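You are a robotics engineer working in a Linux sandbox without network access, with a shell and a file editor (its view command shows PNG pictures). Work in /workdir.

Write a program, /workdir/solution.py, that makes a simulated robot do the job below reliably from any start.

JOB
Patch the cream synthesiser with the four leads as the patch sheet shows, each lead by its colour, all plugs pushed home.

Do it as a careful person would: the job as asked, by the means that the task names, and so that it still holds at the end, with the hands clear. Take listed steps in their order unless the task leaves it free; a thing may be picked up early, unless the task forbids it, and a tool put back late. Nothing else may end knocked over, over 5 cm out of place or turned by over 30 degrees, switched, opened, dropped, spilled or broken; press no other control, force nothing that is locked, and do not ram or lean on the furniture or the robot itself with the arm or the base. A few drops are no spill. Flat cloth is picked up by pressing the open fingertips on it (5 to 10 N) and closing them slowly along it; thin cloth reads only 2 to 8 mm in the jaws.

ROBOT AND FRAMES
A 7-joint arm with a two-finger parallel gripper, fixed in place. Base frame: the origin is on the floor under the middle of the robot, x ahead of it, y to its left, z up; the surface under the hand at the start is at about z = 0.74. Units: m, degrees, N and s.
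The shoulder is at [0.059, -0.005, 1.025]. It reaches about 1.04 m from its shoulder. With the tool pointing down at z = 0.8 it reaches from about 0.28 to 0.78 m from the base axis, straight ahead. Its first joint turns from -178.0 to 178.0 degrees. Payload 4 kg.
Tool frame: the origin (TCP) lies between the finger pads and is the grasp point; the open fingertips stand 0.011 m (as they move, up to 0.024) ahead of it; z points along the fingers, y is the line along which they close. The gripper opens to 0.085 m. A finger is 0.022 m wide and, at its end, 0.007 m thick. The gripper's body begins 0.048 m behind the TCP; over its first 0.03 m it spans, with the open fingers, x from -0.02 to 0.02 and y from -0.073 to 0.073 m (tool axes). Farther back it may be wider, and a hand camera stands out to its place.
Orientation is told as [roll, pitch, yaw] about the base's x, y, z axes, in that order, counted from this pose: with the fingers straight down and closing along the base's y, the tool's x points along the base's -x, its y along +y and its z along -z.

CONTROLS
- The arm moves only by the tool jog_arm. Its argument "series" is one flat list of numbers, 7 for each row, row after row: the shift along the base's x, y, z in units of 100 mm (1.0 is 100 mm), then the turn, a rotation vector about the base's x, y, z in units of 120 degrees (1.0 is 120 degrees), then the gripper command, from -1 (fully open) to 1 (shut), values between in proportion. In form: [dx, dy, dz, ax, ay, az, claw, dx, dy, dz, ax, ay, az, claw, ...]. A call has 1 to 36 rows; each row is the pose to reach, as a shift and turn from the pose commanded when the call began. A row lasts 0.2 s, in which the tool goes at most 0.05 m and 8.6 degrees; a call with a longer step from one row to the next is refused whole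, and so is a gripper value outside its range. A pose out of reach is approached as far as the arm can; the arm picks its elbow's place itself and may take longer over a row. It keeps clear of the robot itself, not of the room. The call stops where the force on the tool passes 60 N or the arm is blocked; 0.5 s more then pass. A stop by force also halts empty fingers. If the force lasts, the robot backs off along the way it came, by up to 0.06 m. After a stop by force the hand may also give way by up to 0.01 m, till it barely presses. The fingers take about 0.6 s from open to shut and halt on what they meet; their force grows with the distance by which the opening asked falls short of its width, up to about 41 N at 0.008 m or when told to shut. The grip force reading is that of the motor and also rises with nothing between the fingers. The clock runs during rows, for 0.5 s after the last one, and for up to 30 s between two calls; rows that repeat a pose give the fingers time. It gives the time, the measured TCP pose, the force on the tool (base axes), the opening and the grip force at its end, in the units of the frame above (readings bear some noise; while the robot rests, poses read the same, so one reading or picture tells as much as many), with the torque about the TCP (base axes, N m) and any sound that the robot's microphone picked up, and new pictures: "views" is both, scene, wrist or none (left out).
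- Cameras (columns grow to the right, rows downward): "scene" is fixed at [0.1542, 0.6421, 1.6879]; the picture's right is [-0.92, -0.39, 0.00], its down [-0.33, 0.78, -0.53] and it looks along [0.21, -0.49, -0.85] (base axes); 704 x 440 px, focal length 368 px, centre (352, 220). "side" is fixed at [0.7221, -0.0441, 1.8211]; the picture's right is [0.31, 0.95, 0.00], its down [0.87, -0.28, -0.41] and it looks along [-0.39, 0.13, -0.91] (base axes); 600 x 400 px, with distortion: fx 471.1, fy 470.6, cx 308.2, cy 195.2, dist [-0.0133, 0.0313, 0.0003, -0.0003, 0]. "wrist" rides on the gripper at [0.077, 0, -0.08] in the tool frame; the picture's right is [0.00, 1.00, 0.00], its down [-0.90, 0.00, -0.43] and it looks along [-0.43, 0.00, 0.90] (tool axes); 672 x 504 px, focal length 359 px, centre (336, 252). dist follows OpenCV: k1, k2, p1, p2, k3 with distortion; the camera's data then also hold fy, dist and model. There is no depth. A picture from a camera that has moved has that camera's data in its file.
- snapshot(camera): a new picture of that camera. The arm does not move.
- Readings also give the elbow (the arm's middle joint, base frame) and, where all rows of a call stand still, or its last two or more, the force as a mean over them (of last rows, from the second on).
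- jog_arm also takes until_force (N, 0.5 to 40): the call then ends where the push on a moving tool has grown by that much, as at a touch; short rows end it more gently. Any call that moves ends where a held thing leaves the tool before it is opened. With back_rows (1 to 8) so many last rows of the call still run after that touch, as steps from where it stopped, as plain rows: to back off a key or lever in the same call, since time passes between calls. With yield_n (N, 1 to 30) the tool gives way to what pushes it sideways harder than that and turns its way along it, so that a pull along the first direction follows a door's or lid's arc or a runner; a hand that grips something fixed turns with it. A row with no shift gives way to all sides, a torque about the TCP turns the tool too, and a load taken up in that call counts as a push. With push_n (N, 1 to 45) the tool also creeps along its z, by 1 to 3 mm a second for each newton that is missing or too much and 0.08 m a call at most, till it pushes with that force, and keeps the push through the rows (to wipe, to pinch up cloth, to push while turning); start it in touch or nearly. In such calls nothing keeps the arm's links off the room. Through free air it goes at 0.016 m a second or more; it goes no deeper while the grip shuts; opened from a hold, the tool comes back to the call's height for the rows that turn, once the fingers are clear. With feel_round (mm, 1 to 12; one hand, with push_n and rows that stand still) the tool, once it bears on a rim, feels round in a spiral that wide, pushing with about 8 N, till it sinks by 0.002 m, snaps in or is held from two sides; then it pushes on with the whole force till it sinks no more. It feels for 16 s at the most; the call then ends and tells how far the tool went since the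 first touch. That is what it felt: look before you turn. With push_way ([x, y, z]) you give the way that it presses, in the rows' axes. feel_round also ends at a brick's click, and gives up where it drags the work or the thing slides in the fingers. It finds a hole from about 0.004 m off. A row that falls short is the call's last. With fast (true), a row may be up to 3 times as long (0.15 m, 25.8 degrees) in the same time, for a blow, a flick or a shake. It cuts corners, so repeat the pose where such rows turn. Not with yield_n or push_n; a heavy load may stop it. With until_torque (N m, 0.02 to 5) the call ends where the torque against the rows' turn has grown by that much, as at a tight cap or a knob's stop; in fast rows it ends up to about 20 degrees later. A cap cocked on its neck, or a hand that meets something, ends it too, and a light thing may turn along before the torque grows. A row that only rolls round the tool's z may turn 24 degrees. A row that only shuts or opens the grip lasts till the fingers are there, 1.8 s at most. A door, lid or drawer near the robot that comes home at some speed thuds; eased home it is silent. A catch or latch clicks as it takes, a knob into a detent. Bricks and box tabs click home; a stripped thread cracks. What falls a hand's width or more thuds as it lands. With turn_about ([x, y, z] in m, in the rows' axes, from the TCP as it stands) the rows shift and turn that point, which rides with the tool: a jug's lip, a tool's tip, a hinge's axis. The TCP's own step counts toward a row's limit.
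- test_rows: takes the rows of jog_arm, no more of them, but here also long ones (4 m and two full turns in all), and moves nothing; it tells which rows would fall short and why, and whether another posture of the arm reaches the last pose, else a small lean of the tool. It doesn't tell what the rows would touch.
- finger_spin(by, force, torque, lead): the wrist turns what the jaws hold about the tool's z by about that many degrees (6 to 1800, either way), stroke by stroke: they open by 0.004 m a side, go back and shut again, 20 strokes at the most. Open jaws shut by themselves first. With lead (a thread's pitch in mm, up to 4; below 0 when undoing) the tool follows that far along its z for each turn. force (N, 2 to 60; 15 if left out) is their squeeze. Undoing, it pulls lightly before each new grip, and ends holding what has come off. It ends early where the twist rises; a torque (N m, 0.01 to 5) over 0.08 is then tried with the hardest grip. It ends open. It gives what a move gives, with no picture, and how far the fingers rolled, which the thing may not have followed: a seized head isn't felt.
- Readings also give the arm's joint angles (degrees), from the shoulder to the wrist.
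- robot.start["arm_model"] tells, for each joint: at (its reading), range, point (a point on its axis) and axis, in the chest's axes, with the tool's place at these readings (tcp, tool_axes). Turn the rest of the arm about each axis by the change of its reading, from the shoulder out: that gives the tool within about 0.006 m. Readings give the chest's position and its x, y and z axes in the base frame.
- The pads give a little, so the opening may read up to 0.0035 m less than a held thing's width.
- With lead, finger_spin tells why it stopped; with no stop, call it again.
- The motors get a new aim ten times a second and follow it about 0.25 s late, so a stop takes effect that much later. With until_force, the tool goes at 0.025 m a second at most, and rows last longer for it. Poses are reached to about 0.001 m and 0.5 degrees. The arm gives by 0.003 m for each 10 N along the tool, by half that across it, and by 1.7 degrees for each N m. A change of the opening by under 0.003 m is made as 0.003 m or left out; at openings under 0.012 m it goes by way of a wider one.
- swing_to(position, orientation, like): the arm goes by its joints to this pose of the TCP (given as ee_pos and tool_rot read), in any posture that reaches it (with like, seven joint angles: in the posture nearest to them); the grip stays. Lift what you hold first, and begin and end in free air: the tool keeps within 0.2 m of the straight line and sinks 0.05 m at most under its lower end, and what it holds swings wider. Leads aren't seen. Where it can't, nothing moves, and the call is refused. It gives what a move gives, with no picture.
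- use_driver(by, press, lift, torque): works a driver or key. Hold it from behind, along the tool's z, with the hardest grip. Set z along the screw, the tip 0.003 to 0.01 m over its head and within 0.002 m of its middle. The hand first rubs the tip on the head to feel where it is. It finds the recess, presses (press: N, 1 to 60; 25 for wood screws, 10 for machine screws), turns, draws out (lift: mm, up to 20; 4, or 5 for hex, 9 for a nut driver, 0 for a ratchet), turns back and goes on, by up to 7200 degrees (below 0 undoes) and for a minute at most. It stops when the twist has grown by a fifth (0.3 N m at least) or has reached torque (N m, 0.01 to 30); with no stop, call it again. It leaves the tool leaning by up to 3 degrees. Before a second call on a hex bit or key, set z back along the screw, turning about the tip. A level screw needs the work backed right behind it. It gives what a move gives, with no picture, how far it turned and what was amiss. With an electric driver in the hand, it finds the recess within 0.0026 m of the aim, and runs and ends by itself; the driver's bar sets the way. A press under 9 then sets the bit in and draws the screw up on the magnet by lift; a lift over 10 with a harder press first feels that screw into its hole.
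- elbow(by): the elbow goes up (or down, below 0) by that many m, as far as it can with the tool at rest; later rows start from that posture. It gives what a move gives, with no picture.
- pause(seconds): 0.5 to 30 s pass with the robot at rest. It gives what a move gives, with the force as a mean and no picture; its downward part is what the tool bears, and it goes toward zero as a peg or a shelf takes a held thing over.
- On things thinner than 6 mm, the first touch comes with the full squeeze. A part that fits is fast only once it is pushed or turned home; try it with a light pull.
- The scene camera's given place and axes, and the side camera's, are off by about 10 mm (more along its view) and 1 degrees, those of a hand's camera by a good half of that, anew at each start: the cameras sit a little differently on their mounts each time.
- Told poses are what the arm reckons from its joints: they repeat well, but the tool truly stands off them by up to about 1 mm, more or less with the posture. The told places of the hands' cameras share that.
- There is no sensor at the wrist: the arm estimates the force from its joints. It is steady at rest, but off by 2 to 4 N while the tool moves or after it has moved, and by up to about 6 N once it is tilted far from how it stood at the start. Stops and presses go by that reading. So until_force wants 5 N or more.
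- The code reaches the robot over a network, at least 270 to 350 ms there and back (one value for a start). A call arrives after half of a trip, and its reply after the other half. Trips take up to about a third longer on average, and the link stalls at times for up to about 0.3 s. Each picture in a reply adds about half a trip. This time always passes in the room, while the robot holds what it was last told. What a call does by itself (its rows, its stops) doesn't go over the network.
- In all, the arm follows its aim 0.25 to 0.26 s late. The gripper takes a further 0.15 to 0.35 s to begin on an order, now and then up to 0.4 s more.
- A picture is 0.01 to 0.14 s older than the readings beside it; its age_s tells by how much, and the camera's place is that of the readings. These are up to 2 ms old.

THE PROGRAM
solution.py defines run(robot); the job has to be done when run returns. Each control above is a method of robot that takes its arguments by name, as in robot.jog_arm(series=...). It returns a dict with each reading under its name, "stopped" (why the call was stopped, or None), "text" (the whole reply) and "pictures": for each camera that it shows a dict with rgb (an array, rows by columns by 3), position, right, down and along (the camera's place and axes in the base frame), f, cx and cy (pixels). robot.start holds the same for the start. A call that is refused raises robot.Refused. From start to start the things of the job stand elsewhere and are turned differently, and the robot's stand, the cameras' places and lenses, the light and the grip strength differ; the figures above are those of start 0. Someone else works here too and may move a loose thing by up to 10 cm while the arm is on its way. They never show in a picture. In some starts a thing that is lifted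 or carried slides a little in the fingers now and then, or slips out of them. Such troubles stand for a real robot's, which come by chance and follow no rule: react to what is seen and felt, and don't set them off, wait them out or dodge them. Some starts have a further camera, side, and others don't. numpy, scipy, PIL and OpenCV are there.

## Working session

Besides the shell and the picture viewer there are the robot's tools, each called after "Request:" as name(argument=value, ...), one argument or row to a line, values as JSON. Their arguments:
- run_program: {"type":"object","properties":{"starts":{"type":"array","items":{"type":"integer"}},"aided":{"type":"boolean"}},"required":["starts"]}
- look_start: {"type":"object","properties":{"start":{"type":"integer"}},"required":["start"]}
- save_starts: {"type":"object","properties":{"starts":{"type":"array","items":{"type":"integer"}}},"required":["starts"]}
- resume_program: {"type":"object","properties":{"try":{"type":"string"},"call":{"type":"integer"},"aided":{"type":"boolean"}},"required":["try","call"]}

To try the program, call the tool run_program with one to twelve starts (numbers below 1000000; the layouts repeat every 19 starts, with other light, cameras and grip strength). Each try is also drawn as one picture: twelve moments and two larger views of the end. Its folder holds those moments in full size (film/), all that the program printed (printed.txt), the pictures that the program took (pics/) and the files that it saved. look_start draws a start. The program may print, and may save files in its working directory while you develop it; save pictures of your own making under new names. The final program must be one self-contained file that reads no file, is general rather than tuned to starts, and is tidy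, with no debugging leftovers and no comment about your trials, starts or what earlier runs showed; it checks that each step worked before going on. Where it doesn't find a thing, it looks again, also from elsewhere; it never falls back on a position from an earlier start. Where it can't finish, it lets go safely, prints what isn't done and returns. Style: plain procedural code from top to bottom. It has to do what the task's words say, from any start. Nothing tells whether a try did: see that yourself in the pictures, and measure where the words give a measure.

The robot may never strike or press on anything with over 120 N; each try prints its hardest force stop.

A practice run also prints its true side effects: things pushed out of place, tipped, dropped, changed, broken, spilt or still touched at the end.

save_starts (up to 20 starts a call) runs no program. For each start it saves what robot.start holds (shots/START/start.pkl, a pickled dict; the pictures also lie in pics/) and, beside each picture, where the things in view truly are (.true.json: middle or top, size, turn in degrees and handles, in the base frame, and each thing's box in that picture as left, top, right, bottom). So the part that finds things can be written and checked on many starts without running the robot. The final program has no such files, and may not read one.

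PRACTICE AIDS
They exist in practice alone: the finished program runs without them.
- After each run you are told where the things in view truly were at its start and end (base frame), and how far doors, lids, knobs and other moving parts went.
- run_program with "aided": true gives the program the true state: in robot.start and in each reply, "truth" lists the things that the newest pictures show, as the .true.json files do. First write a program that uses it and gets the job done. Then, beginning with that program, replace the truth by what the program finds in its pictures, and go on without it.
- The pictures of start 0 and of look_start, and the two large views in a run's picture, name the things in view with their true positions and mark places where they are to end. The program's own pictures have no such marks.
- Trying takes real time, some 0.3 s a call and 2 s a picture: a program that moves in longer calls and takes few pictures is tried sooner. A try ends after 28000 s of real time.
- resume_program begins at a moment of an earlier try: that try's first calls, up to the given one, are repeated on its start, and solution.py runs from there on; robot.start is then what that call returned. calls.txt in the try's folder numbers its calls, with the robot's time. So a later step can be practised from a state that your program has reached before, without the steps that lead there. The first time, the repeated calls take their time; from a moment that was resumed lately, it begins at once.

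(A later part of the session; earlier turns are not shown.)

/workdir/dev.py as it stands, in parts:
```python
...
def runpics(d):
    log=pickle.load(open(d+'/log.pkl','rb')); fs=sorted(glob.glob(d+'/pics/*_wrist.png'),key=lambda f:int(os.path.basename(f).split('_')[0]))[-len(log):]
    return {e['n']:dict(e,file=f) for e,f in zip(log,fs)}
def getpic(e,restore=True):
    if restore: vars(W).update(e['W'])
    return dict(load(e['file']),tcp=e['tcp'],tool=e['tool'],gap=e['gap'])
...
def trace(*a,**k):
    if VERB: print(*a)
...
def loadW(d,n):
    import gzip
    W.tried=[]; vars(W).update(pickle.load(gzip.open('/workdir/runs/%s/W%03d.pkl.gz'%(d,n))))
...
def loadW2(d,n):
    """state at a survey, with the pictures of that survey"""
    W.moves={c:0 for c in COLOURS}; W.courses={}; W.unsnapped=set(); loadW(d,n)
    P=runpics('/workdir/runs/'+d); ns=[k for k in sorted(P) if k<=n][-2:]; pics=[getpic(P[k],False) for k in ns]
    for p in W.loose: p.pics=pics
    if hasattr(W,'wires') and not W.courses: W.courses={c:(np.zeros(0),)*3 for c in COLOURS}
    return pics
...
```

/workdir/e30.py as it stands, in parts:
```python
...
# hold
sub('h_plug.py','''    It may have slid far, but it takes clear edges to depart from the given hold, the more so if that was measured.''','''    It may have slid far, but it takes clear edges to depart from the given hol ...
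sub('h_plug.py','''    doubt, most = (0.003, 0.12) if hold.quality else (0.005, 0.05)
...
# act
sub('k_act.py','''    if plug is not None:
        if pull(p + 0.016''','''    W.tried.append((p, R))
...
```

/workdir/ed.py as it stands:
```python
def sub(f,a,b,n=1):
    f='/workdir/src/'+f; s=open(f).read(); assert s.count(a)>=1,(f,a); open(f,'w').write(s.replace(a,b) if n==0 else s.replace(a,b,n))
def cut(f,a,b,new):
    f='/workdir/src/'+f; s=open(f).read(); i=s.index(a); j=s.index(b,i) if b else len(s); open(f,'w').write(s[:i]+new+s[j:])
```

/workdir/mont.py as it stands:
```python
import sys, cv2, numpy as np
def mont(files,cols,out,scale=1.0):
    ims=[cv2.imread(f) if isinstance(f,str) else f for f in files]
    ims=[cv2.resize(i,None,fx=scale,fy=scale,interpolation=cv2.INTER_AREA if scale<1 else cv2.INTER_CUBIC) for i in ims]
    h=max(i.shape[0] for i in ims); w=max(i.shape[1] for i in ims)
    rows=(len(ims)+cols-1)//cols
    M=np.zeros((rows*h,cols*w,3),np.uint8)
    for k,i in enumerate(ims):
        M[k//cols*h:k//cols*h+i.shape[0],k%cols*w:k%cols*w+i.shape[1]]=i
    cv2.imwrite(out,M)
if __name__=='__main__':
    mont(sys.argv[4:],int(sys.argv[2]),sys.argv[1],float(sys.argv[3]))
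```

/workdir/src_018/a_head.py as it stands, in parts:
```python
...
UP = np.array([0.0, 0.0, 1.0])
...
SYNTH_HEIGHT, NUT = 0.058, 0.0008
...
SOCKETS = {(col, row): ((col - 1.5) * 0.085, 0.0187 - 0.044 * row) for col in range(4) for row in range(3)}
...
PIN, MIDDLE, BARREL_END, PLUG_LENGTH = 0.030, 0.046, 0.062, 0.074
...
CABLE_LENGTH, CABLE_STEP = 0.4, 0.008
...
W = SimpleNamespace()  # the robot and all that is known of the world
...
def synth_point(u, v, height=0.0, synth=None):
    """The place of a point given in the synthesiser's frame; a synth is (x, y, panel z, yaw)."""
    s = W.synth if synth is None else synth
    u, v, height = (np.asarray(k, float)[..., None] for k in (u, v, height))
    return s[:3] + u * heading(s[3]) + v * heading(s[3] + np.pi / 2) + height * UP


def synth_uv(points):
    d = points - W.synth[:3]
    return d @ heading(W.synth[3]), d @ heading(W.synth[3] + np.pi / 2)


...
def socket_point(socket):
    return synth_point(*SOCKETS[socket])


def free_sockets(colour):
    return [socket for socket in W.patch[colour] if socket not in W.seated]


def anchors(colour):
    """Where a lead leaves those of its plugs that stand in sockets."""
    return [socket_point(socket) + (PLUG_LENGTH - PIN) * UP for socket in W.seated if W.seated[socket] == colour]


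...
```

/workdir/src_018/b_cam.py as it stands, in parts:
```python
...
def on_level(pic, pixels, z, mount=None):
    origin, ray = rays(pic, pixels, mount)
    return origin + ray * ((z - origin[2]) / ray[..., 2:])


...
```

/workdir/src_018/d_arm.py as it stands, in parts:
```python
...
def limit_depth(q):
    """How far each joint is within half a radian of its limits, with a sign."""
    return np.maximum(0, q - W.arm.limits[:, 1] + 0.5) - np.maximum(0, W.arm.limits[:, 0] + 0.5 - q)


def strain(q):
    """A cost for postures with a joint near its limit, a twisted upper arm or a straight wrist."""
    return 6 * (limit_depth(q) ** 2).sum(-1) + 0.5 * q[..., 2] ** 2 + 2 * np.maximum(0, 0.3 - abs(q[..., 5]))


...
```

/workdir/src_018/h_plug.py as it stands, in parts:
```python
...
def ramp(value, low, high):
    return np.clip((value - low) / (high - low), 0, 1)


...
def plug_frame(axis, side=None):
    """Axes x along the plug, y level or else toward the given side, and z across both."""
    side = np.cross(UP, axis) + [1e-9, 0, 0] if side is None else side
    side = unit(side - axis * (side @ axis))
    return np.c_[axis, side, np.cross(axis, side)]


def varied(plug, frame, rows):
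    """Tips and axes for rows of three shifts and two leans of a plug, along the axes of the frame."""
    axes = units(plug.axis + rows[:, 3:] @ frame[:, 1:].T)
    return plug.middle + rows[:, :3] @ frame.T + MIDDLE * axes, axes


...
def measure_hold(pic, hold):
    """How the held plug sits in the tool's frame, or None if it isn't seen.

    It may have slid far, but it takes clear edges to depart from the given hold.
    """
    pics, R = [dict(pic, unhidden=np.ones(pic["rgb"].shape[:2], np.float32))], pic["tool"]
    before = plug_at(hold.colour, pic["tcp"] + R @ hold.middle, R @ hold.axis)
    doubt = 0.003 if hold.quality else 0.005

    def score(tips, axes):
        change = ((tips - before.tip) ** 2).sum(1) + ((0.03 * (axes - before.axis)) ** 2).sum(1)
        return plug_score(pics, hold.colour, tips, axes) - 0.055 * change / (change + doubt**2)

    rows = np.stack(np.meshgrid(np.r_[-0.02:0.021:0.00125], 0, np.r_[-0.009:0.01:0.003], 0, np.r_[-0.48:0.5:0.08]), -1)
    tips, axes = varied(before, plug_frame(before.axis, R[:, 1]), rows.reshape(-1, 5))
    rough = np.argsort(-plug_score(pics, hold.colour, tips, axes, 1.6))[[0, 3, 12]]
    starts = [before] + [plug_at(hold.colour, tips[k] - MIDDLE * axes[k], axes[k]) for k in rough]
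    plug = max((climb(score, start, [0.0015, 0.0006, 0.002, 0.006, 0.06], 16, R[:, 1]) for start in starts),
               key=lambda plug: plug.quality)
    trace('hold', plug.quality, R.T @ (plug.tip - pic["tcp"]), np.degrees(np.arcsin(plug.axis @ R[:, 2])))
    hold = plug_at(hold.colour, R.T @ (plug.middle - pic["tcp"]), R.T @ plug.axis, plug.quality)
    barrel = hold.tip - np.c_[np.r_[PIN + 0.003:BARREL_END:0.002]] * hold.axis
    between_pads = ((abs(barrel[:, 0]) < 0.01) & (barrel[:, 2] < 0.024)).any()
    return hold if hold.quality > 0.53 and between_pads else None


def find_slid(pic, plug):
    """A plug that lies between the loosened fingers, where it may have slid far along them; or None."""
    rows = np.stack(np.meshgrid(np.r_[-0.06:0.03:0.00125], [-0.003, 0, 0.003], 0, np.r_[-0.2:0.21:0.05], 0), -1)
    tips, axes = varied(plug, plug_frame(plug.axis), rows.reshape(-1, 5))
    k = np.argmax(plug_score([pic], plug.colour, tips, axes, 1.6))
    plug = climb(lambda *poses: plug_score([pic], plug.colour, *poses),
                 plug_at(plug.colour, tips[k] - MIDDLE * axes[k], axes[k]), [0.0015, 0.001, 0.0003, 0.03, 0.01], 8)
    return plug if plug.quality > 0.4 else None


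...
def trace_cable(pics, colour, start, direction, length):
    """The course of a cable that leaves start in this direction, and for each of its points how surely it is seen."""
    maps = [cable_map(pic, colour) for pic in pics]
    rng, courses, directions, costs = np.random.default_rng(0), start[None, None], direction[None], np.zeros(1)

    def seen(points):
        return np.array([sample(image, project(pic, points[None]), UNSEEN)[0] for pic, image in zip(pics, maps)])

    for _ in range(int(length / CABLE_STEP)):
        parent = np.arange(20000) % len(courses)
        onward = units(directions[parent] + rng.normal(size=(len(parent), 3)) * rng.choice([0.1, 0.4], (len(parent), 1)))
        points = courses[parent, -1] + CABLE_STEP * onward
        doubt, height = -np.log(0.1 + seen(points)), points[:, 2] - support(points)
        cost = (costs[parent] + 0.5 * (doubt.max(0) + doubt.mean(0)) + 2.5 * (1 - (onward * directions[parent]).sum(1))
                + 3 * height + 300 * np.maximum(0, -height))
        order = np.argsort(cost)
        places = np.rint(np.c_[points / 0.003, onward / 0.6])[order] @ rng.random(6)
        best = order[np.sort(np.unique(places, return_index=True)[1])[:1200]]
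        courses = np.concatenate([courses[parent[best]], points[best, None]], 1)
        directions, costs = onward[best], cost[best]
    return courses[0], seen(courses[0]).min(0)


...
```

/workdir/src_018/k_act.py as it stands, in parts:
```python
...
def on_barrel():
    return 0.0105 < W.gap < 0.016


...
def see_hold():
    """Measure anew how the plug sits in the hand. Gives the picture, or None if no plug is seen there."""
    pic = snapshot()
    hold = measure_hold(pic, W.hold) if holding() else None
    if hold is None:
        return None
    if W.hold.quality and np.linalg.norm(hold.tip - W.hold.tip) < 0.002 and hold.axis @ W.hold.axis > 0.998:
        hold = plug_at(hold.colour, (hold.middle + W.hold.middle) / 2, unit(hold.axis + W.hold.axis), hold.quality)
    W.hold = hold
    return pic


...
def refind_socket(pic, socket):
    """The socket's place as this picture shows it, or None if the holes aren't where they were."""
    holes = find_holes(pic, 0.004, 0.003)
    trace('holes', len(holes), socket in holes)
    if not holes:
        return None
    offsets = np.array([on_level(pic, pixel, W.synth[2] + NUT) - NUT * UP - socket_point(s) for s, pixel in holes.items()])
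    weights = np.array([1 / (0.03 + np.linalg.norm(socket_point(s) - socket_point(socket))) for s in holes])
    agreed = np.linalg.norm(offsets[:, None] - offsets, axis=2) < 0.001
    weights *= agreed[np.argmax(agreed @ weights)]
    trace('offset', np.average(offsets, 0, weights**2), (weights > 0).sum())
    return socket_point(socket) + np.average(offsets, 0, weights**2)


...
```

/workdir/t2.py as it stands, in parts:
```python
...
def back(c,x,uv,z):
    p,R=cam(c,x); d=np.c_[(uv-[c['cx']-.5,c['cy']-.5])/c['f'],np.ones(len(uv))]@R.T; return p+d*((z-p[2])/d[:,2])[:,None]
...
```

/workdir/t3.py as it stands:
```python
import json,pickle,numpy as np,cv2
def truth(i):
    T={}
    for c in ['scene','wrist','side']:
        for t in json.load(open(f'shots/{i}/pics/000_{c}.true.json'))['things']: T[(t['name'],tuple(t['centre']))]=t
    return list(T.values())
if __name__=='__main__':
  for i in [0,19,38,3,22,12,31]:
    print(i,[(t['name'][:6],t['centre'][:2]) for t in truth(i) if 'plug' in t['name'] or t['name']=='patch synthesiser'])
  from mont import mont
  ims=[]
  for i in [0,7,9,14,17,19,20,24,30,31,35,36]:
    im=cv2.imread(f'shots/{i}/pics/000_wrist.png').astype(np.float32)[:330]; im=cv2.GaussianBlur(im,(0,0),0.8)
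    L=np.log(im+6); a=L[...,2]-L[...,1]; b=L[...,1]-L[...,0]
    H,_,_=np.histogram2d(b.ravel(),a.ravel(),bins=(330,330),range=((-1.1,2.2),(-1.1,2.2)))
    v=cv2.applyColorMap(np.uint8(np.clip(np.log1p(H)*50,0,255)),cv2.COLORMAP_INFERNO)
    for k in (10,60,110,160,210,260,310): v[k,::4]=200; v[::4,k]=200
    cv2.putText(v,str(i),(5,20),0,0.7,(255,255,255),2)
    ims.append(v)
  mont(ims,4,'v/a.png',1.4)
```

```bash
cd /workdir && cat dev.py | head -90; cat mkres.py; cat tr.sh; cat sp.py; ls runs | tail -20
```

```text
import glob, json, pickle, time, sys, os
for _f in sorted(glob.glob('/workdir/src/[a-y]_*.py')): exec(compile(open(_f).read(),_f,'exec'))
from mont import mont
from t3 import truth
def load(f):
    c={k:(np.array(v) if isinstance(v,list) else v) for k,v in json.load(open(f[:-4]+'.json')).items()}
    c['rgb']=cv2.imread(f)[...,::-1].copy(); return c
def true_synth(i):
    T=truth(i%19)+truth(i%19+19); s=[t for t in T if t['name']=='patch synthesiser'][0]
    return np.r_[s['centre'][:2],0.798,np.radians(s['yaw'])]
np.set_printoptions(suppress=True,precision=4,linewidth=200)
W.table=0.74; W.mount=np.zeros(6)
def logs(pat='runs/008_*'):
    return {int(d.split('start')[1]):pickle.load(open(d+'/log.pkl','rb')) for d in sorted(glob.glob(pat))}
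def bgr(p): return p['rgb'][...,::-1].copy()
def setup(log):
    W.table=0.74; W.mount=np.zeros(6); W.seated={}
    W.synth=search_synth(log[0][1])[1]; pics=[e[1] for e in log if e[0]=='cal']
    return calibrate(pics),pics
def setup2(i,log):
    read_arm(pickle.load(open(f'shots/{i}/start.pkl','rb')))
    for e in log:
        p,R=forward(e[2][None])[:2]; e[1].update(tcp=p[0],tool=R[0],gap=0.085 if e[0] in('over','sheet','cal') else 0.024)
    setup(log); W.wood=wood_colour(log[0][1])
def draw(pic,plugs,im=None):
    im=bgr(pic) if im is None else im
    for p in plugs:
        a=project(pic,p.tip-np.array([0,0.03,0.062,0.074])[:,None]*p.axis)
        for k in a: cv2.circle(im,tuple(int(j) for j in np.rint(k*8)),14,(255,0,255) if p.flat else (0,255,255),-1,cv2.LINE_AA,3)
    return im
def runpics(d):
    log=pickle.load(open(d+'/log.pkl','rb')); fs=sorted(glob.glob(d+'/pics/*_wrist.png'),key=lambda f:int(os.path.basename(f).split('_')[0]))[-len(log):]
    return {e['n']:dict(e,file=f) for e,f in zip(log,fs)}
def getpic(e,restore=True):
    if restore: vars(W).update(e['W'])
    return dict(load(e['file']),tcp=e['tcp'],tool=e['tool'],gap=e['gap'])
def showpics(d,ns,cols=3,scale=0.7,crop=None):
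    P=runpics(d); ims=[]
    for n in ns:
        n=max(k for k in P if k<=n); im=cv2.imread(P[n]['file'])
        if crop: im=im[crop[0]:crop[1],crop[2]:crop[3]].copy()
        cv2.putText(im,str(n),(5,22),0,0.8,(255,0,255),2); ims.append(im)
    mont(ims,cols,'/workdir/v/a.png',scale)
VERB=False
def trace(*a,**k):
    if VERB: print(*a)
def tplug(e,near,colour=''):
    return min([t for t in e['truth'] if colour+' patch plug' in t['name']],key=lambda t:np.linalg.norm(np.array(t['centre'])-near))
def draw_strokes(pic,tip,axis,crop=(170,470,280,396),z=4):
    im=cv2.resize((255*(bgr(pic)[crop[0]:crop[1],crop[2]:crop[3]]/255.)**0.7).astype(np.uint8),None,fx=z,fy=z,interpolation=cv2.INTER_CUBIC)
    side=unit(np.cross(axis,camera_pose(pic)[0]-tip)); toward=np.cross(side,axis)
    way,r,a=STROKES[:3,:,None]
    for u in project(pic,tip-way*axis+r*(np.cos(a)*toward+np.sin(a)*side)):
        cv2.circle(im,tuple(int(k) for k in np.rint(((u-[crop[2],crop[0]]+0.5)*z-0.5)*8)),14,(0,255,255),-1,cv2.LINE_AA,3)
    return im
def loadW(d,n):
    import gzip
    W.tried=[]; vars(W).update(pickle.load(gzip.open('/workdir/runs/%s/W%03d.pkl.gz'%(d,n))))
def why(d,n,colour):
    loadW(d,n); print('==',d,n,colour,W.synth)
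    for plug in [p for p in W.loose if p.colour==colour]:
        update_room([o for o in W.loose if o is not plug],colour)
        g=rate_grips(PLUGGING_GRIPS,plug); m=rate_grips(MOVING_GRIPS,plug); r=resting_places(plug)
        print(np.round(synth_uv(plug.middle),3),plug.axis.round(2),'plugging',[(round(float(c),2),x.kind[0],x.kind[2]) for c,x,_ in g[:3]],'moving',[(round(float(c),2),x.kind) for c,x,_ in m[:2]],'places',len(r))
    for s in free_sockets(colour):
        for t in (46,55):
            o=rate_pluggings(hold_of(grip(t),colour),s,W.q); print(' ',s,t,len(o),[(round(float(c),2),np.degrees(q).round().astype(int).tolist()) for c,q in o[:1]])
def loadW2(d,n):
    """state at a survey, with the pictures of that survey"""
    W.moves={c:0 for c in COLOURS}; W.courses={}; W.unsnapped=set(); loadW(d,n)
    P=runpics('/workdir/runs/'+d); ns=[k for k in sorted(P) if k<=n][-2:]; pics=[getpic(P[k],False) for k in ns]
    for p in W.loose: p.pics=pics
    if hasattr(W,'wires') and not W.courses: W.courses={c:(np.zeros(0),)*3 for c in COLOURS}
    return pics
def say(plan):
    if plan is None: return 'NONE'
    s='%.2f %s %s'%(plan.cost,plan.grip.kind,plan.socket)
    if plan.there is not None:
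        p,R=(k[0] for k in forward(plan.there[None])[:2]); h=hold_of(plan.grip,'')
        s+=' to %s by %.3f turn %d'%(np.round(synth_uv(p),2),np.linalg.norm((p+R@h.middle-plan.plug.middle)[:2]),np.degrees(np.arccos(np.clip(R@h.axis@plan.plug.axis,-1,1))))
    return s
class Fake:
    class Refused(Exception): pass
    def __init__(s): s.q=W.q.copy(); s.t=0; s.n=0
    def reply(s):
        p,R=forward(s.q[None])[:2]; s.n+=1
        return {'ee_pos':p[0],'tool_rot':rpy_of(R[0]),'joint angles':np.degrees(s.q),'force':[0,0,0],'finger_gap':W.opening,'text':'','stopped':None}
    def swing_to(s,position,orientation,like): s.t+=1+abs(np.radians(like)-s.q).max(); s.q=np.radians(like); return s.reply()
    def jog_arm(s,series,**k):
        p,R=forward(s.q[None])[:2]; s.t+=0.8+(np.linalg.norm(series[-7:-4])*4 if 'until_force' in k else len(series)/35)
# python3 mkres.py code.py TRY:CALL ...  -> solution.py that restores W and runs code.py's go()
import sys,glob,gzip,pickle,base64,re,os
states={}
for a in sys.argv[2:]:
    d,n=a.split(':'); n=int(n); d='runs/'+d
    f=max((f for f in glob.glob(d+'/W*.pkl.gz') if int(re.findall(r'W(\d+)',f)[0])<=n),key=lambda f:int(re.findall(r'W(\d+)',f)[0]))
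    S=pickle.load(gzip.open(f)); log=pickle.load(open(d+'/log.pkl','rb'))
    S.update([e for e in log if e['n']<=n][-1]['W'])
    t=[float(l.split()[1]) for l in open(d+'/calls.txt') if l.split()[0]==str(n)][0]
    states[t]=base64.b64encode(gzip.compress(pickle.dumps(S))).decode()
os.system('sh build.sh')
open('solution.py','a').write('\nSTATES=%r\n'%states+open(sys.argv[1]).read()+'''
def _run(robot):
    import gzip,base64
    S=pickle.loads(gzip.decompress(base64.b64decode(STATES[min(STATES,key=lambda t:abs(t-robot.start['time_s']))])))
    W.tried=[]; W.snapped=False
    vars(W).update(S); W.robot=robot; note(robot.start); W.opening=0.0 if W.gap<0.018 else OPENING; update_room()
    go()
''')
sed -e 's/np.float64//g; s/array//g; s/  */ /g; s/\[ /[/g; s/ \]/]/g; s/(\[/[/g; s/\])/]/g; s/((\([-0-9.]*\)), \([-0-9]*\)),*/\1:\2/g; s/(\([-0-9.]*\))/\1/g' runs/$1/trace.txt | grep -Ev "${2:-zzzz}" | cut -c1-${3:-170}
exec(open('/workdir/dev.py').read())
ns=[int(k) for k in sys.argv[2].split(',')]
showpics(glob.glob('/workdir/runs/'+sys.argv[1])[0],ns,int(sys.argv[3]) if len(sys.argv)>3 else 3,float(sys.argv[4]) if len(sys.argv)>4 else 0.7)
016_start0
016_start16
016_start5
016_start8
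017_start15
017_start16
017_start5
017_start8
018_start19
018_start20
018_start21
018_start22
018_start23
018_start25
018_start26
018_start28
018_start29
018_start30
018_start31
018_start36
```

```bash
cd /workdir && sh tr.sh 018_start26 'holes|offset|again|entered|gripped|lifted|TEXT None|known|stops so far|swept|wires|slid|pushed True' 200 | awk '$1>=225 && $1<=330' | head -50; sed -n '262,300p' runs/018_start26/calls.txt | cut -c1-170
```

```text
230 564 NOFOLLOW [1.6 -0.8 -0.6]
242 600 REFUSED swing_to it found no way there; nothing moved
259 638 survey red [([0.3868, 0.4946, 0.7489], [-0.45, 0.88, -0.13], 0.83)]
259 638 plan 1.6502 (50, False, 0, 0.046) 0.024 False (1, 0) [30. 50. -7. 91. -54. 48. 123.]
269 665 hold 0.8955 [0.0299 0. 0.0586] 48.6865
279 686 hold 0.8314 [0.0307 0.0009 0.0587] 48.6091
279 686 MOVED 0.24788858 False [-0.0229 -0.0855 0. 0.1047]
279 686 aim [0.0264 0.0883 0.0532] 0.5803
281 689 hold 0.8676 [0.0309 0.0003 0.0586] 48.6471
281 689 MOVED 0.2464847 False [-0.0218 -0.0821 0. 0.0785]
281 689 aim [0.0235 0.0857 0.0532] 0.0711
283 692 hold 0.8606 [0.0322 0.0005 0.0582] 46.7639
283 692 MOVED 0.23049685 False [-0.0133 -0.0844 0. 0.1571]
283 692 aim [0.0202 0.0863 0.0535] 0.9238
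285 695 hold 0.8748 [0.0326 0.0003 0.0576] 46.5217
285 695 MOVED 0.2468411 False [-0.0012 -0.0862 0. 0.0785]
285 695 aim [0.0044 0.089 0.0538] 0.5882
287 698 hold 0.8653 [0.0315 0.0008 0.0582] 46.8916
288 698 GIVEUP 0.0137
298 725 REFUSED swing_to it found no way there; nothing moved
298 725 REFUSED swing_to it found no way there; nothing moved
298 725 REFUSED swing_to it found no way there; nothing moved
298 725 REFUSED swing_to it found no way there; nothing moved
298 725 REFUSED swing_to it found no way there; nothing moved
298 725 REFUSED swing_to it found no way there; nothing moved
298 725 REFUSED swing_to it found no way there; nothing moved
298 725 REFUSED swing_to it found no way there; nothing moved
298 725 REFUSED swing_to it found no way there; nothing moved
298 725 REFUSED swing_to it found no way there; nothing moved
298 725 REFUSED swing_to it found no way there; nothing moved
303 745 MOVED 0.36045876 True [0.0342 0.0923 0. -0.4403]
317 777 survey red [([0.409 , 0.3679, 0.7475], [-0.58, 0.81, -0.03], 0.82)]
317 777 plan 1.334 (55, False, 0, 0.046) 0.024 False (1, 0) [8. 57. -15. 89. -43. 64. 138.]
327 802 hold 0.8874 [0.0244 0.0003 0.0641] 54.679
262 650.1 s swing_to
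263 653.6 s jog_arm
264 654.1 s snapshot
265 657.4 s jog_arm
266 660.1 s jog_arm
267 661.7 s jog_arm
268 665.0 s jog_arm
269 665.5 s snapshot
270 669.2 s jog_arm
271 671.4 s swing_to
272 673.4 s swing_to
273 675.3 s swing_to
274 677.4 s swing_to
275 679.4 s swing_to
276 681.4 s swing_to
277 683.5 s swing_to
278 685.5 s swing_to
279 685.9 s snapshot
280 688.7 s swing_to
281 689.2 s snapshot
282 691.6 s swing_to
283 692.0 s snapshot
284 694.6 s swing_to
285 695.0 s snapshot
286 698.0 s swing_to
287 698.3 s snapshot
288 699.6 s snapshot
289 703.7 s swing_to
290 707.5 s swing_to
291 710.4 s jog_arm
292 712.6 s jog_arm
293 713.7 s jog_arm
294 716.1 s jog_arm
295 719.3 s jog_arm
296 722.2 s swing_to
297 724.9 s swing_to
298 725.4 s snapshot
299 735.9 s swing_to
300 736.2 s snapshot
```

```bash
cd /workdir && python3 -c "
exec(open('dev.py').read())
P=runpics('runs/018_start26'); print([k for k in P if 200<k<330])
"; ls runs/018_start26 runs/018_start26/film
```

```text
[201, 204, 206, 208, 210, 212, 216, 229, 230, 239, 241, 248, 250, 252, 254, 257, 259, 264, 269, 279, 281, 283, 285, 287, 288, 298, 300, 303, 307, 309, 312, 315, 317, 322, 327]
runs/018_start26:
W036.pkl.gz
W076.pkl.gz
W131.pkl.gz
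W171.pkl.gz
W212.pkl.gz
W259.pkl.gz
W317.pkl.gz
W416.pkl.gz
W468.pkl.gz
W543.pkl.gz
W598.pkl.gz
W674.pkl.gz
W726.pkl.gz
W801.pkl.gz
W853.pkl.gz
calls.txt
film
film.png
log.pkl
pics
printed.txt
solution.py
trace.txt

runs/018_start26/film:
00_0s.png
01_55s.png
02_117s.png
03_194s.png
04_311s.png
05_483s.png
06_669s.png
07_874s.png
08_1080s.png
09_1331s.png
10_1638s.png
11_1916s.png
```

```bash
cd /workdir && python3 sp.py 018_start26 248,252,259,269,279,283 3 0.7
```

```text
(no output)
```

View /workdir/v/a.png

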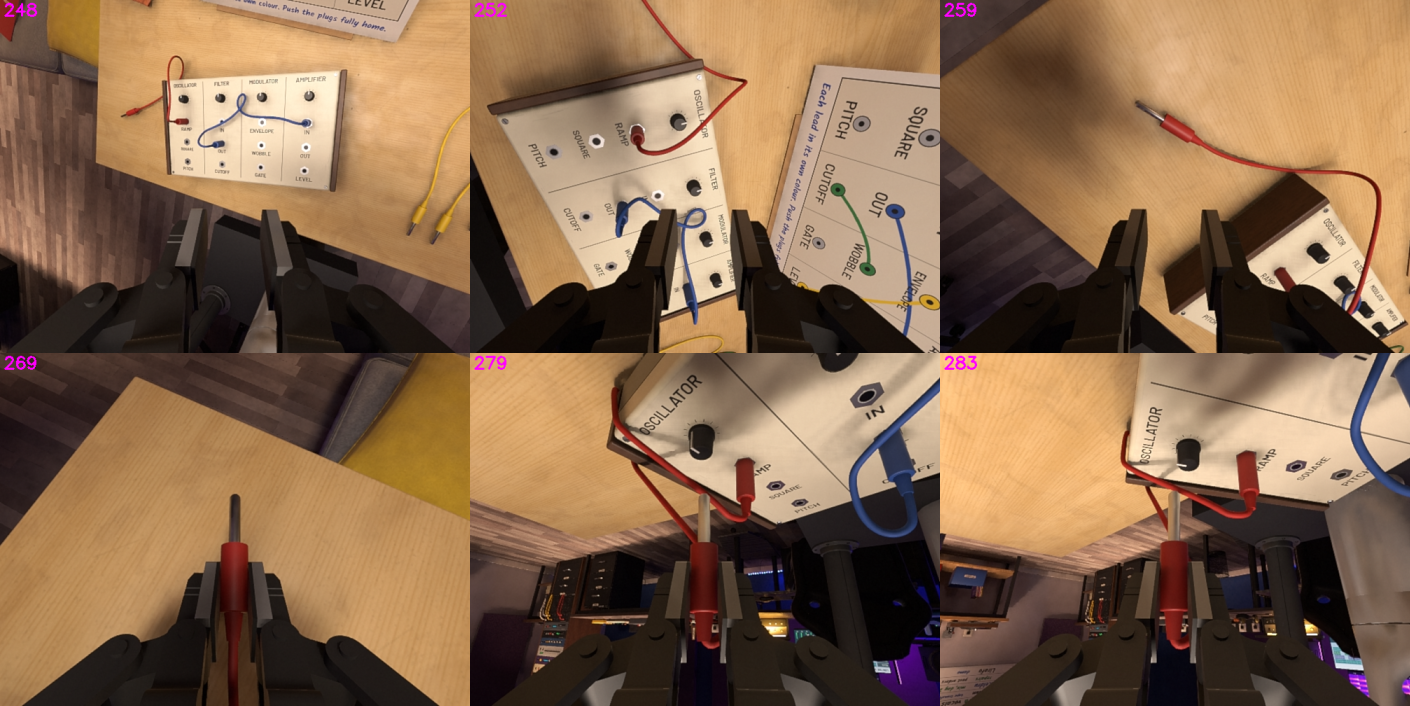

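```bash
cd /workdir && cat > t35.py <<'E'
exec(open('dev.py').read())
import re,ast
n=0
for d in sorted(glob.glob('runs/01[78]_*')):
    d=d[5:]
    tr=open('runs/'+d+'/trace.txt').read().splitlines()
    for f in sorted(glob.glob('runs/'+d+'/W*.pkl.gz')):
        k=int(re.findall(r'W(\d+)',f)[0]); loadW(d,k)
        colour=[l.split()[3] for l in tr if l.startswith('%d '%k) and ' survey ' in l][0]
        if not anchors(colour): continue
        pl=[p for p in W.loose if p.colour==colour]
        if not pl: continue
        n+=1
        if colour not in W.courses: print(d,k,colour,'nocourse'); continue
        u,v,h=W.courses[colour]; p=pl[0]; tail=p.tip-PLUG_LENGTH*p.axis
        loop=np.r_[np.c_[u,v],[synth_uv(tail)],[SOCKETS[free_sockets(colour)[0]]]].astype(np.float32)
        depth,c=max((cv2.pointPolygonTest(loop,(a*0.185,b*0.105),True),(a,b)) for a in(-1,1) for b in(-1,1))
        near=np.hypot(u-c[0]*0.185,v-c[1]*0.105); j=near.argmin()
        if depth>-0.03: print(d,k,colour,'depth %.3f'%depth,c,'n',len(u),'gap to tail %.3f'%np.linalg.norm(loop[-3]-loop[-2]),'nearest %.3f h %.3f'%(near[j],h[j]),'tail',loop[-2].round(2), 'low',(h<-0.03).sum())
print(n)
E
python3 t35.py
```

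```text
017_start15 74 blue depth 0.009 (1, 1) n 41 gap to tail 0.004 nearest 0.018 h -0.040 tail [0.29 0.  ] low 16
017_start15 104 blue depth 0.003 (1, 1) n 46 gap to tail 0.003 nearest 0.008 h -0.054 tail [ 0.29 -0.02] low 23
017_start15 129 blue depth 0.004 (1, 1) n 48 gap to tail 0.009 nearest 0.009 h -0.055 tail [ 0.29 -0.02] low 24
017_start15 180 blue depth -0.025 (1, 1) n 50 gap to tail 0.191 nearest 0.045 h -0.045 tail [0.29 0.07] low 11
017_start15 278 red depth 0.002 (-1, -1) n 47 gap to tail 0.180 nearest 0.136 h 0.044 tail [-0.19 -0.12] low 5
017_start16 78 blue depth 0.003 (1, 1) n 48 gap to tail 0.002 nearest 0.005 h -0.050 tail [0.26 0.  ] low 20
017_start16 143 blue depth 0.003 (1, 1) n 45 gap to tail 0.053 nearest 0.003 h -0.049 tail [ 0.21 -0.03] low 11
017_start16 181 blue depth 0.021 (1, 1) n 50 gap to tail 0.005 nearest 0.021 h -0.014 tail [0.33 0.  ] low 26
017_start16 413 red depth 0.002 (-1, -1) n 42 gap to tail 0.073 nearest 0.039 h -0.021 tail [-0.18 -0.14] low 12
017_start16 633 green depth -0.025 (1, 1) n 28 gap to tail 0.181 nearest 0.193 h 0.044 tail [0.16 0.11] low 0
017_start5 115 yellow depth -0.018 (1, 1) n 51 gap to tail 0.004 nearest 0.018 h 0.008 tail [ 0.31 -0.01] low 14
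017_start5 307 red depth -0.007 (-1, 1) n 30 gap to tail 0.143 nearest 0.007 h 0.001 tail [-0.21 -0.09] low 4
017_start5 354 red depth -0.012 (-1, 1) n 49 gap to tail 0.010 nearest 0.013 h 0.000 tail [-0.26 -0.08] low 26
017_start8 80 blue depth 0.028 (1, 1) n 49 gap to tail 0.009 nearest 0.028 h 0.029 tail [ 0.27 -0.  ] low 22
017_start8 417 red depth -0.003 (-1, 1) n 30 gap to tail 0.077 nearest 0.003 h -0.001 tail [-0.22 -0.08] low 2
018_start19 79 blue depth 0.006 (1, 1) n 27 gap to tail 0.179 nearest 0.011 h -0.050 tail [ 0.2  -0.06] low 3
018_start19 103 blue depth 0.003 (1, 1) n 28 gap to tail 0.120 nearest 0.010 h -0.046 tail [ 0.2  -0.06] low 5
018_start19 124 blue depth -0.005 (1, 1) n 45 gap to tail 0.150 nearest 0.005 h -0.051 tail [ 0.2  -0.06] low 6
018_start19 149 blue depth 0.003 (1, 1) n 30 gap to tail 0.132 nearest 0.009 h -0.054 tail [ 0.2  -0.06] low 5
018_start19 178 blue depth -0.024 (1, 1) n 50 gap to tail 0.005 nearest 0.024 h -0.004 tail [ 0.32 -0.07] low 27
018_start19 350 red depth -0.027 (-1, 1) n 51 gap to tail 0.171 nearest 0.032 h -0.040 tail [-0.25  0.02] low 8
018_start19 502 blue depth -0.019 (1, 1) n 40 gap to tail 0.160 nearest 0.068 h 0.017 tail [0.26 0.11] low 3
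018_start19 544 blue depth 0.004 (1, 1) n 43 gap to tail 0.003 nearest 0.023 h -0.040 tail [0.27 0.15] low 16
018_start20 84 red depth -0.026 (-1, 1) n 51 gap to tail 0.177 nearest 0.038 h -0.030 tail [-0.25  0.03] low 7
018_start20 121 red depth -0.001 (-1, 1) n 43 gap to tail 0.001 nearest 0.029 h -0.036 tail [-0.28 -0.02] low 17
018_start20 155 red depth 0.001 (-1, 1) n 44 gap to tail 0.008 nearest 0.021 h -0.048 tail [-0.28 -0.03] low 19
018_start20 348 yellow depth -0.008 (1, -1) n 46 gap to tail 0.043 nearest 0.051 h -0.055 tail [ 0.28 -0.17] low 19
018_start20 452 green depth 0.001 (1, -1) n 32 gap to tail 0.005 nearest 0.036 h -0.048 tail [ 0.23 -0.11] low 1
018_start21 77 blue depth -0.001 (1, 1) n 37 gap to tail 0.010 nearest 0.009 h -0.028 tail [ 0.23 -0.05] low 13
018_start21 168 yellow depth -0.008 (1, -1) n 35 gap to tail 0.081 nearest 0.037 h -0.052 tail [ 0.26 -0.15] low 8
018_start21 266 red depth -0.025 (-1, 1) n 46 gap to tail 0.182 nearest 0.046 h -0.045 tail [-0.27  0.06] low 7
018_start21 309 red depth -0.016 (-1, 1) n 49 gap to tail 0.185 nearest 0.050 h -0.043 tail [-0.29  0.09] low 9
018_start21 344 red depth 0.024 (-1, 1) n 46 gap to tail 0.004 nearest 0.024 h -0.057 tail [-0.32  0.09] low 21
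018_start21 399 red depth 0.013 (-1, 1) n 39 gap to tail 0.018 nearest 0.033 h -0.048 tail [-0.27  0.13] low 14
018_start21 496 green depth -0.026 (1, 1) n 47 gap to tail 0.005 nearest 0.026 h 0.033 tail [ 0.24 -0.03] low 4
018_start22 77 blue depth 0.000 (1, -1) n 41 gap to tail 0.013 nearest 0.012 h -0.018 tail [ 0.19 -0.11] low 9
018_start22 122 blue depth 0.033 (1, -1) n 39 gap to tail 0.054 nearest 0.033 h -0.058 tail [ 0.22 -0.19] low 15
018_start22 217 yellow depth -0.015 (1, -1) n 32 gap to tail 0.014 nearest 0.038 h -0.058 tail [ 0.24 -0.13] low 6
018_start23 124 blue depth 0.008 (1, 1) n 48 gap to tail 0.005 nearest 0.009 h -0.044 tail [0.24 0.01] low 23
018_start23 313 red depth 0.003 (-1, 1) n 39 gap to tail 0.012 nearest 0.026 h -0.045 tail [-0.25 -0.01] low 15
018_start23 405 green depth -0.003 (1, -1) n 36 gap to tail 0.003 nearest 0.044 h -0.046 tail [ 0.25 -0.06] low 16
018_start23 442 green depth 0.000 (1, -1) n 40 gap to tail 0.008 nearest 0.032 h -0.045 tail [ 0.29 -0.04] low 15
018_start23 456 green depth 0.003 (1, -1) n 41 gap to tail 0.009 nearest 0.003 h -0.058 tail [ 0.29 -0.04] low 16
018_start23 491 green depth -0.029 (1, 1) n 51 gap to tail 0.002 nearest 0.029 h 0.007 tail [0.16 0.18] low 5
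018_start25 93 blue depth -0.000 (1, -1) n 42 gap to tail 0.018 nearest 0.008 h -0.040 tail [ 0.19 -0.13] low 10
018_start25 247 red depth -0.024 (-1, 1) n 50 gap to tail 0.200 nearest 0.035 h -0.045 tail [-0.3   0.06] low 13
018_start25 281 red depth 0.025 (-1, 1) n 46 gap to tail 0.007 nearest 0.028 h -0.056 tail [-0.3   0.08] low 22
018_start25 452 yellow depth 0.014 (1, -1) n 39 gap to tail 0.042 nearest 0.024 h -0.049 tail [ 0.23 -0.17] low 13
018_start25 546 green depth -0.027 (1, 1) n 51 gap to tail 0.006 nearest 0.027 h 0.035 tail [ 0.24 -0.04] low 5
018_start25 710 red depth -0.026 (-1, 1) n 51 gap to tail 0.174 nearest 0.037 h -0.034 tail [-0.27  0.06] low 7
018_start25 755 red depth -0.029 (-1, 1) n 45 gap to tail 0.148 nearest 0.029 h -0.033 tail [-0.24  0.02] low 5
018_start25 856 red depth 0.005 (-1, 1) n 51 gap to tail 0.166 nearest 0.063 h -0.050 tail [-0.24  0.13] low 17
018_start26 76 blue depth 0.001 (1, 1) n 44 gap to tail 0.004 nearest 0.001 h -0.035 tail [ 0.24 -0.02] low 15
018_start26 171 red depth 0.002 (-1, 1) n 41 gap to tail 0.007 nearest 0.035 h -0.051 tail [-0.25  0.03] low 13
018_start26 212 red depth -0.028 (-1, 1) n 45 gap to tail 0.141 nearest 0.064 h 0.043 tail [-0.26  0.06] low 4
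018_start28 114 blue depth 0.002 (1, 1) n 34 gap to tail 0.008 nearest 0.004 h -0.037 tail [ 0.19 -0.08] low 9
018_start28 145 blue depth -0.018 (1, -1) n 49 gap to tail 0.010 nearest 0.112 h -0.049 tail [ 0.31 -0.12] low 27
018_start28 327 red depth -0.007 (-1, 1) n 34 gap to tail 0.008 nearest 0.028 h -0.020 tail [-0.25 -0.05] low 10
018_start28 366 red depth -0.009 (-1, 1) n 36 gap to tail 0.008 nearest 0.043 h -0.027 tail [-0.29 -0.01] low 11
018_start28 462 green depth -0.028 (1, 1) n 44 gap to tail 0.007 nearest 0.028 h 0.028 tail [ 0.24 -0.01] low 3
018_start29 112 blue depth 0.004 (1, 1) n 31 gap to tail 0.081 nearest 0.005 h 0.020 tail [ 0.19 -0.05] low 6
018_start29 160 yellow depth -0.028 (1, -1) n 34 gap to tail 0.004 nearest 0.043 h -0.053 tail [ 0.24 -0.11] low 8
018_start29 174 yellow depth -0.028 (1, -1) n 35 gap to tail 0.003 nearest 0.042 h -0.052 tail [ 0.24 -0.11] low 10
018_start29 277 red depth -0.008 (-1, 1) n 32 gap to tail 0.003 nearest 0.027 h -0.018 tail [-0.25 -0.05] low 9
018_start29 749 blue depth -0.002 (1, 1) n 46 gap to tail 0.114 nearest 0.004 h 0.013 tail [ 0.19 -0.05] low 4
018_start29 766 blue depth -0.002 (1, 1) n 46 gap to tail 0.114 nearest 0.004 h 0.013 tail [ 0.19 -0.05] low 4
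018_start29 783 blue depth -0.002 (1, 1) n 46 gap to tail 0.115 nearest 0.004 h 0.013 tail [ 0.19 -0.05] low 4
018_start30 90 blue depth -0.002 (1, 1) n 50 gap to tail 0.007 nearest 0.003 h 0.006 tail [ 0.3  -0.06] low 24
018_start30 308 yellow depth -0.021 (1, -1) n 48 gap to tail 0.002 nearest 0.045 h -0.040 tail [ 0.24 -0.12] low 13
018_start30 445 green depth -0.028 (1, 1) n 49 gap to tail 0.006 nearest 0.028 h 0.033 tail [ 0.24 -0.02] low 3
018_start31 90 blue depth -0.015 (1, 1) n 50 gap to tail 0.127 nearest 0.015 h -0.001 tail [0.24 0.  ] low 12
018_start31 134 blue depth -0.016 (1, 1) n 51 gap to tail 0.161 nearest 0.029 h -0.003 tail [0.28 0.12] low 10
018_start31 175 blue depth -0.029 (1, 1) n 51 gap to tail 0.130 nearest 0.067 h 0.006 tail [0.21 0.17] low 14
018_start31 328 red depth 0.010 (-1, -1) n 34 gap to tail 0.011 nearest 0.068 h -0.056 tail [-0.25 -0.15] low 1
018_start31 545 green depth -0.005 (1, 1) n 48 gap to tail 0.008 nearest 0.005 h 0.010 tail [0.26 0.03] low 8
018_start36 79 blue depth -0.008 (1, 1) n 38 gap to tail 0.012 nearest 0.008 h 0.003 tail [ 0.22 -0.08] low 14
018_start36 251 yellow depth -0.008 (1, 1) n 44 gap to tail 0.008 nearest 0.008 h 0.004 tail [0.3  0.04] low 7
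018_start36 335 red depth -0.006 (-1, 1) n 30 gap to tail 0.003 nearest 0.025 h -0.018 tail [-0.24 -0.06] low 7
018_start36 374 red depth -0.005 (-1, 1) n 36 gap to tail 0.003 nearest 0.034 h -0.022 tail [-0.29 -0.03] low 14
125
```

```bash
cd /workdir && cat > t36.py <<'E'
exec(open('dev.py').read())
loadW('018_start26',259)
print(np.round(np.array(W.courses['red']).T[::3],3).tolist()); p=[p for p in W.loose if p.colour=='red'][0]
print(np.round(synth_uv(p.tip-PLUG_LENGTH*p.axis),3), W.synth)
pics=loadW2('018_start26',259)
c,s=trace_cable(pics,'red',p.tip-PLUG_LENGTH*p.axis,-p.axis,0.3)
print(np.round(np.c_[np.array(synth_uv(c)).T,c[:,2]-W.synth[2],s][::3],3).tolist())
E
python3 t36.py
```

```text
[[-0.128, 0.019, 0.044], [-0.126, 0.019, 0.068], [-0.12, 0.041, 0.074], [-0.123, 0.06, 0.062], [-0.13, 0.081, 0.053], [-0.138, 0.102, 0.043], [-0.145, 0.121, 0.032], [-0.15, 0.139, 0.016], [-0.15, 0.152, -0.003], [-0.155, 0.144, -0.04], [-0.158, 0.13, -0.042], [-0.151, 0.153, -0.014], [-0.15, 0.146, 0.008], [-0.148, 0.129, 0.024], [-0.142, 0.11, 0.038], [-0.133, 0.091, 0.05]]
[-0.295  0.048] [ 0.4096  0.1708  0.7976 -1.3762]
[[-0.295, 0.048, -0.045, 0.999], [-0.273, 0.054, -0.048, 0.998], [-0.251, 0.062, -0.053, 0.994], [-0.23, 0.073, -0.057, 0.998], [-0.21, 0.086, -0.058, 0.996], [-0.191, 0.101, -0.054, 0.977], [-0.174, 0.117, -0.052, 0.989], [-0.174, 0.128, -0.035, 0.992], [-0.191, 0.116, -0.025, 0.909], [-0.209, 0.101, -0.028, 0.818], [-0.225, 0.084, -0.036, 0.989], [-0.241, 0.07, -0.046, 0.988], [-0.259, 0.057, -0.055, 0.992]]
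```

```bash
cd /workdir && cat > t37.py <<'E'
exec(open('dev.py').read())
import re
for d in sorted(glob.glob('runs/018_*')):
    tr=open(d+'/trace.txt').read().splitlines(); P=None
    for i,l in enumerate(tr):
        if 'NOFOLLOW' in l:
            P=P or runpics(d); n=int(l.split()[0]); m=int(tr[i-1].split()[0])
            plan=[x for x in tr[:i] if ' plan ' in x][-1]
            print(d[9:],n,'calls',n-m,' '.join(tr[i-1].split()[2:]),'moved',np.round((P[n]['tcp']-P[m]['tcp'])*1000,1),' '.join(l.split()[3:]),re.findall(r'\((-?\d+), ',plan)[0],'uv',np.round(synth_uv(getpic(P[n])['tcp']),2))
E
python3 t37.py
```

```text
start19 525 calls 1 slid [-0.0062 0.0001 -0.0018] moved [0. 0. 0.] [-2.1 0.7 -3.8] 30 uv [0.29 0.16]
start20 104 calls 1 slid [-0.056 -0.0015 -0.0007] moved [0. 0. 0.] [ 0.7 -2.1 0.6] 15 uv [-0.33 -0.06]
start21 286 calls 1 slid [-0.0018 0.0007 -0.0031] moved [0. 0. 0.] [ 2.3 1. -2.6] 15 uv [-0.3   0.09]
start21 328 calls 1 slid [-0.0108 0.0026 -0.0017] moved [0. 0. 0.] [ 1.7 1.8 -3.1] 15 uv [-0.34  0.09]
start22 104 calls 1 slid [-0.0036 -0.0002 -0.0002] moved [0. 0. 0.] [0.1 0.5 1.4] 0 uv [ 0.23 -0.21]
start23 476 calls 1 slid [ 0.0039 0.0048 -0.0025] moved [0. 0. 0.] [2.1 2.9 0.1] 0 uv [0.16 0.19]
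start25 224 calls 1 slid [-0.0056 0.0001 -0.0024] moved [0. 0. 0.] [-2.9 0.5 -0.9] 15 uv [-0.32  0.06]
start25 265 calls 1 slid [-0.0201 0.002 -0.0021] moved [0. 0. 0.] [-2.4 -0.8 -1.4] 15 uv [-0.34  0.08]
start26 193 calls 1 slid [-0.0109 0.0019 0.0003] moved [0. 0. 0.] [ 1.8 -1.4 0.7] 15 uv [-0.31  0.06]
start26 230 calls 1 slid [-0.0105 0.0025 -0.0016] moved [0. 0. 0.] [ 1.6 -0.8 -0.6] 15 uv [-0.33  0.05]
start28 347 calls 1 slid [-0.0035 -0.0006 -0.0016] moved [0. 0. 0.] [0.6 0.5 0.2] 15 uv [-0.3  -0.01]
start29 301 calls 1 slid [-0.0166 0.0029 0.0002] moved [0. 0. 0.] [-0.7 -1. 3.4] 15 uv [-0.3  -0.02]
start29 443 calls 1 slid [-0.0024 0.0016 -0.0024] moved [0. 0. 0.] [ 1.2 -2.1 2.8] 0 uv [ 0.31 -0.04]
start30 327 calls 1 slid [ 0.0003 -0.0004 -0.002 ] moved [0. 0. 0.] [-0.2 -0.7 -1.4] 30 uv [ 0.29 -0.14]
start31 113 calls 1 slid [-0.0069 0.0003 -0. ] moved [0. 0. 0.] [-2.4 1.4 1.5] 15 uv [0.3  0.13]
start36 356 calls 1 slid [-0.0021 0.0007 -0.0032] moved [0. 0. 0.] [-0.7 1.2 2.6] 15 uv [-0.3  -0.03]
```

```bash
cd /workdir && cat > e1.py <<'E'
from ed import *
sub('h_plug.py',"((abs(barrel[:, 0]) < 0.01) & (barrel[:, 2] < 0.024)).any()","((abs(barrel[:, 0]) < 0.0135) & (barrel[:, 2] < 0.027)).any()")
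sub('k_act.py',"""    if hold is None:
        return None
    if W.hold.quality and""","""    if hold is None:
        return pic if W.hold.quality and on_barrel() else None
    if W.hold.quality and""")
sub('k_act.py',"Gives the picture, or None if no plug is seen there.","Gives the picture, or None if the hold is unknown.")
cut('k_act.py',"    offsets = np.array([on_level(pic, pixel","    trace('offset'","""    offsets = np.array([0 * UP] + [on_level(pic, pixel, W.synth[2] + NUT) - NUT * UP - socket_point(s)
                                   for s, pixel in holes.items()])
    weights = np.array([3.0] + [1 / (0.03 + np.linalg.norm(socket_point(s) - socket_point(socket))) for s in holes])
    agreed = np.linalg.norm(offsets[:, None] - offsets, axis=2) < 0.001
    weights *= agreed[np.argmax(agreed @ weights * (agreed.sum(1) > 1))]  # a hole that nothing confirms may be half hidden
""")
sub('d_arm.py','''    """A cost for postures with a joint near its limit, a twisted upper arm or a straight wrist."""
    return 6 * (limit_depth(q) ** 2).sum(-1) + 0.5 * q[..., 2] ** 2 + 2 * np.maximum(0, 0.3 - abs(q[..., 5]))''',
'''    """A cost for postures with a joint near its limit, a twisted upper arm, or a wrist that is straight or bent back."""
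    return (6 * (limit_depth(q) ** 2).sum(-1) + 0.5 * q[..., 2] ** 2 + 2 * np.maximum(0, 0.3 - abs(q[..., 5]))
            + ramp(-q[..., 5], 0, 0.3) + ramp(abs(q[..., 4]), 1.7, 2.2))''')
sub('h_plug.py',"0, np.r_[-0.2:0.21:0.05], 0), -1)\n    tips, axes = varied(plug, plug_frame(plug.axis), rows","0, np.r_[-0.56:0.57:0.07], 0), -1)\n    tips, axes = varied(plug, plug_frame(plug.axis), rows")
sub('h_plug.py',"np.r_[-0.06:0.03:0.00125], [-0.003, 0, 0.003], 0,","np.r_[-0.06:0.03:0.0015], np.r_[-0.009:0.01:0.003], 0,")
sub('h_plug.py',"""        courses = np.concatenate([courses[parent[best]], points[best, None]], 1)
        directions, costs = onward[best], cost[best]
    return courses[0], seen(courses[0]).min(0)""","""        courses = np.concatenate([courses[parent[best]], points[best, None]], 1)
        doubled_back = np.linalg.norm(courses[:, :-5] - courses[:, -1:], axis=2).min(1, initial=1.0) < 0.02
        directions, costs = onward[best], cost[best] + 1.5 * doubled_back
    return courses[costs.argmin()], seen(courses[costs.argmin()]).min(0)""")
E
cat ed.py; python3 e1.py; grep -n "offsets\|weights" src/k_act.py
```

```text
def sub(f,a,b,n=1):
    f='/workdir/src/'+f; s=open(f).read(); assert s.count(a)>=1,(f,a); open(f,'w').write(s.replace(a,b) if n==0 else s.replace(a,b,n))
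def cut(f,a,b,new):
    f='/workdir/src/'+f; s=open(f).read(); i=s.index(a); j=s.index(b,i) if b else len(s); open(f,'w').write(s[:i]+new+s[j:])
140:    offsets = np.array([0 * UP] + [on_level(pic, pixel, W.synth[2] + NUT) - NUT * UP - socket_point(s)
142:    weights = np.array([3.0] + [1 / (0.03 + np.linalg.norm(socket_point(s) - socket_point(socket))) for s in holes])
143:    agreed = np.linalg.norm(offsets[:, None] - offsets, axis=2) < 0.001
144:    weights *= agreed[np.argmax(agreed @ weights * (agreed.sum(1) > 1))]  # a hole that nothing confirms may be half hidden
145:    trace('offset', np.average(offsets, 0, weights**2), (weights > 0).sum())
146:    return socket_point(socket) + np.average(offsets, 0, weights**2)
```

```bash
cd /workdir && cat > t38.py <<'E'
exec(open('dev.py').read())
import re
from multiprocessing import Pool
def one(d):
    cv2.setNumThreads(1)
    out=[]
    tr=open('runs/'+d+'/trace.txt').read().splitlines(); P=runpics('runs/'+d)
    for f in sorted(glob.glob('runs/'+d+'/W*.pkl.gz')):
        k=int(re.findall(r'W(\d+)',f)[0]); loadW(d,k)
        i=[i for i,l in enumerate(tr) if l.startswith('%d '%k) and ' survey ' in l][0]; colour=tr[i].split()[3]
        pl=[p for p in W.loose if p.colour==colour]
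        if not anchors(colour) or not pl or colour not in W.courses: continue
        w=[l for l in tr[:i] if ' wires ' in l][-1].split(); ns=[n for n in sorted(P) if n<=int(w[0])][-int(w[3]):]
        pics=[getpic(P[n],False) for n in ns]; tail=pl[0].tip-PLUG_LENGTH*pl[0].axis
        old=np.linalg.norm(synth_point(*W.courses[colour])-tail,axis=1).min()
        c,s=trace_cable(pics,colour,anchors(colour)[0],UP,CABLE_LENGTH)
        out.append((old,np.linalg.norm(c[s>0.15]-tail,axis=1).min()))
    return out
with Pool(4) as p: r=np.array(sum(p.map(one,[d[5:] for d in sorted(glob.glob('runs/018_*'))]),[]))
print(len(r),(r<0.03).sum(0),(r<0.1).sum(0), ((r[:,0]<0.03)&(r[:,1]>0.03)).sum())
E
nproc; time OMP_NUM_THREADS=1 python3 t38.py
```

```text
2
95 [57 69] [65 79] 0
real	0m40.529s
user	1m17.832s
sys	0m0.879s
```

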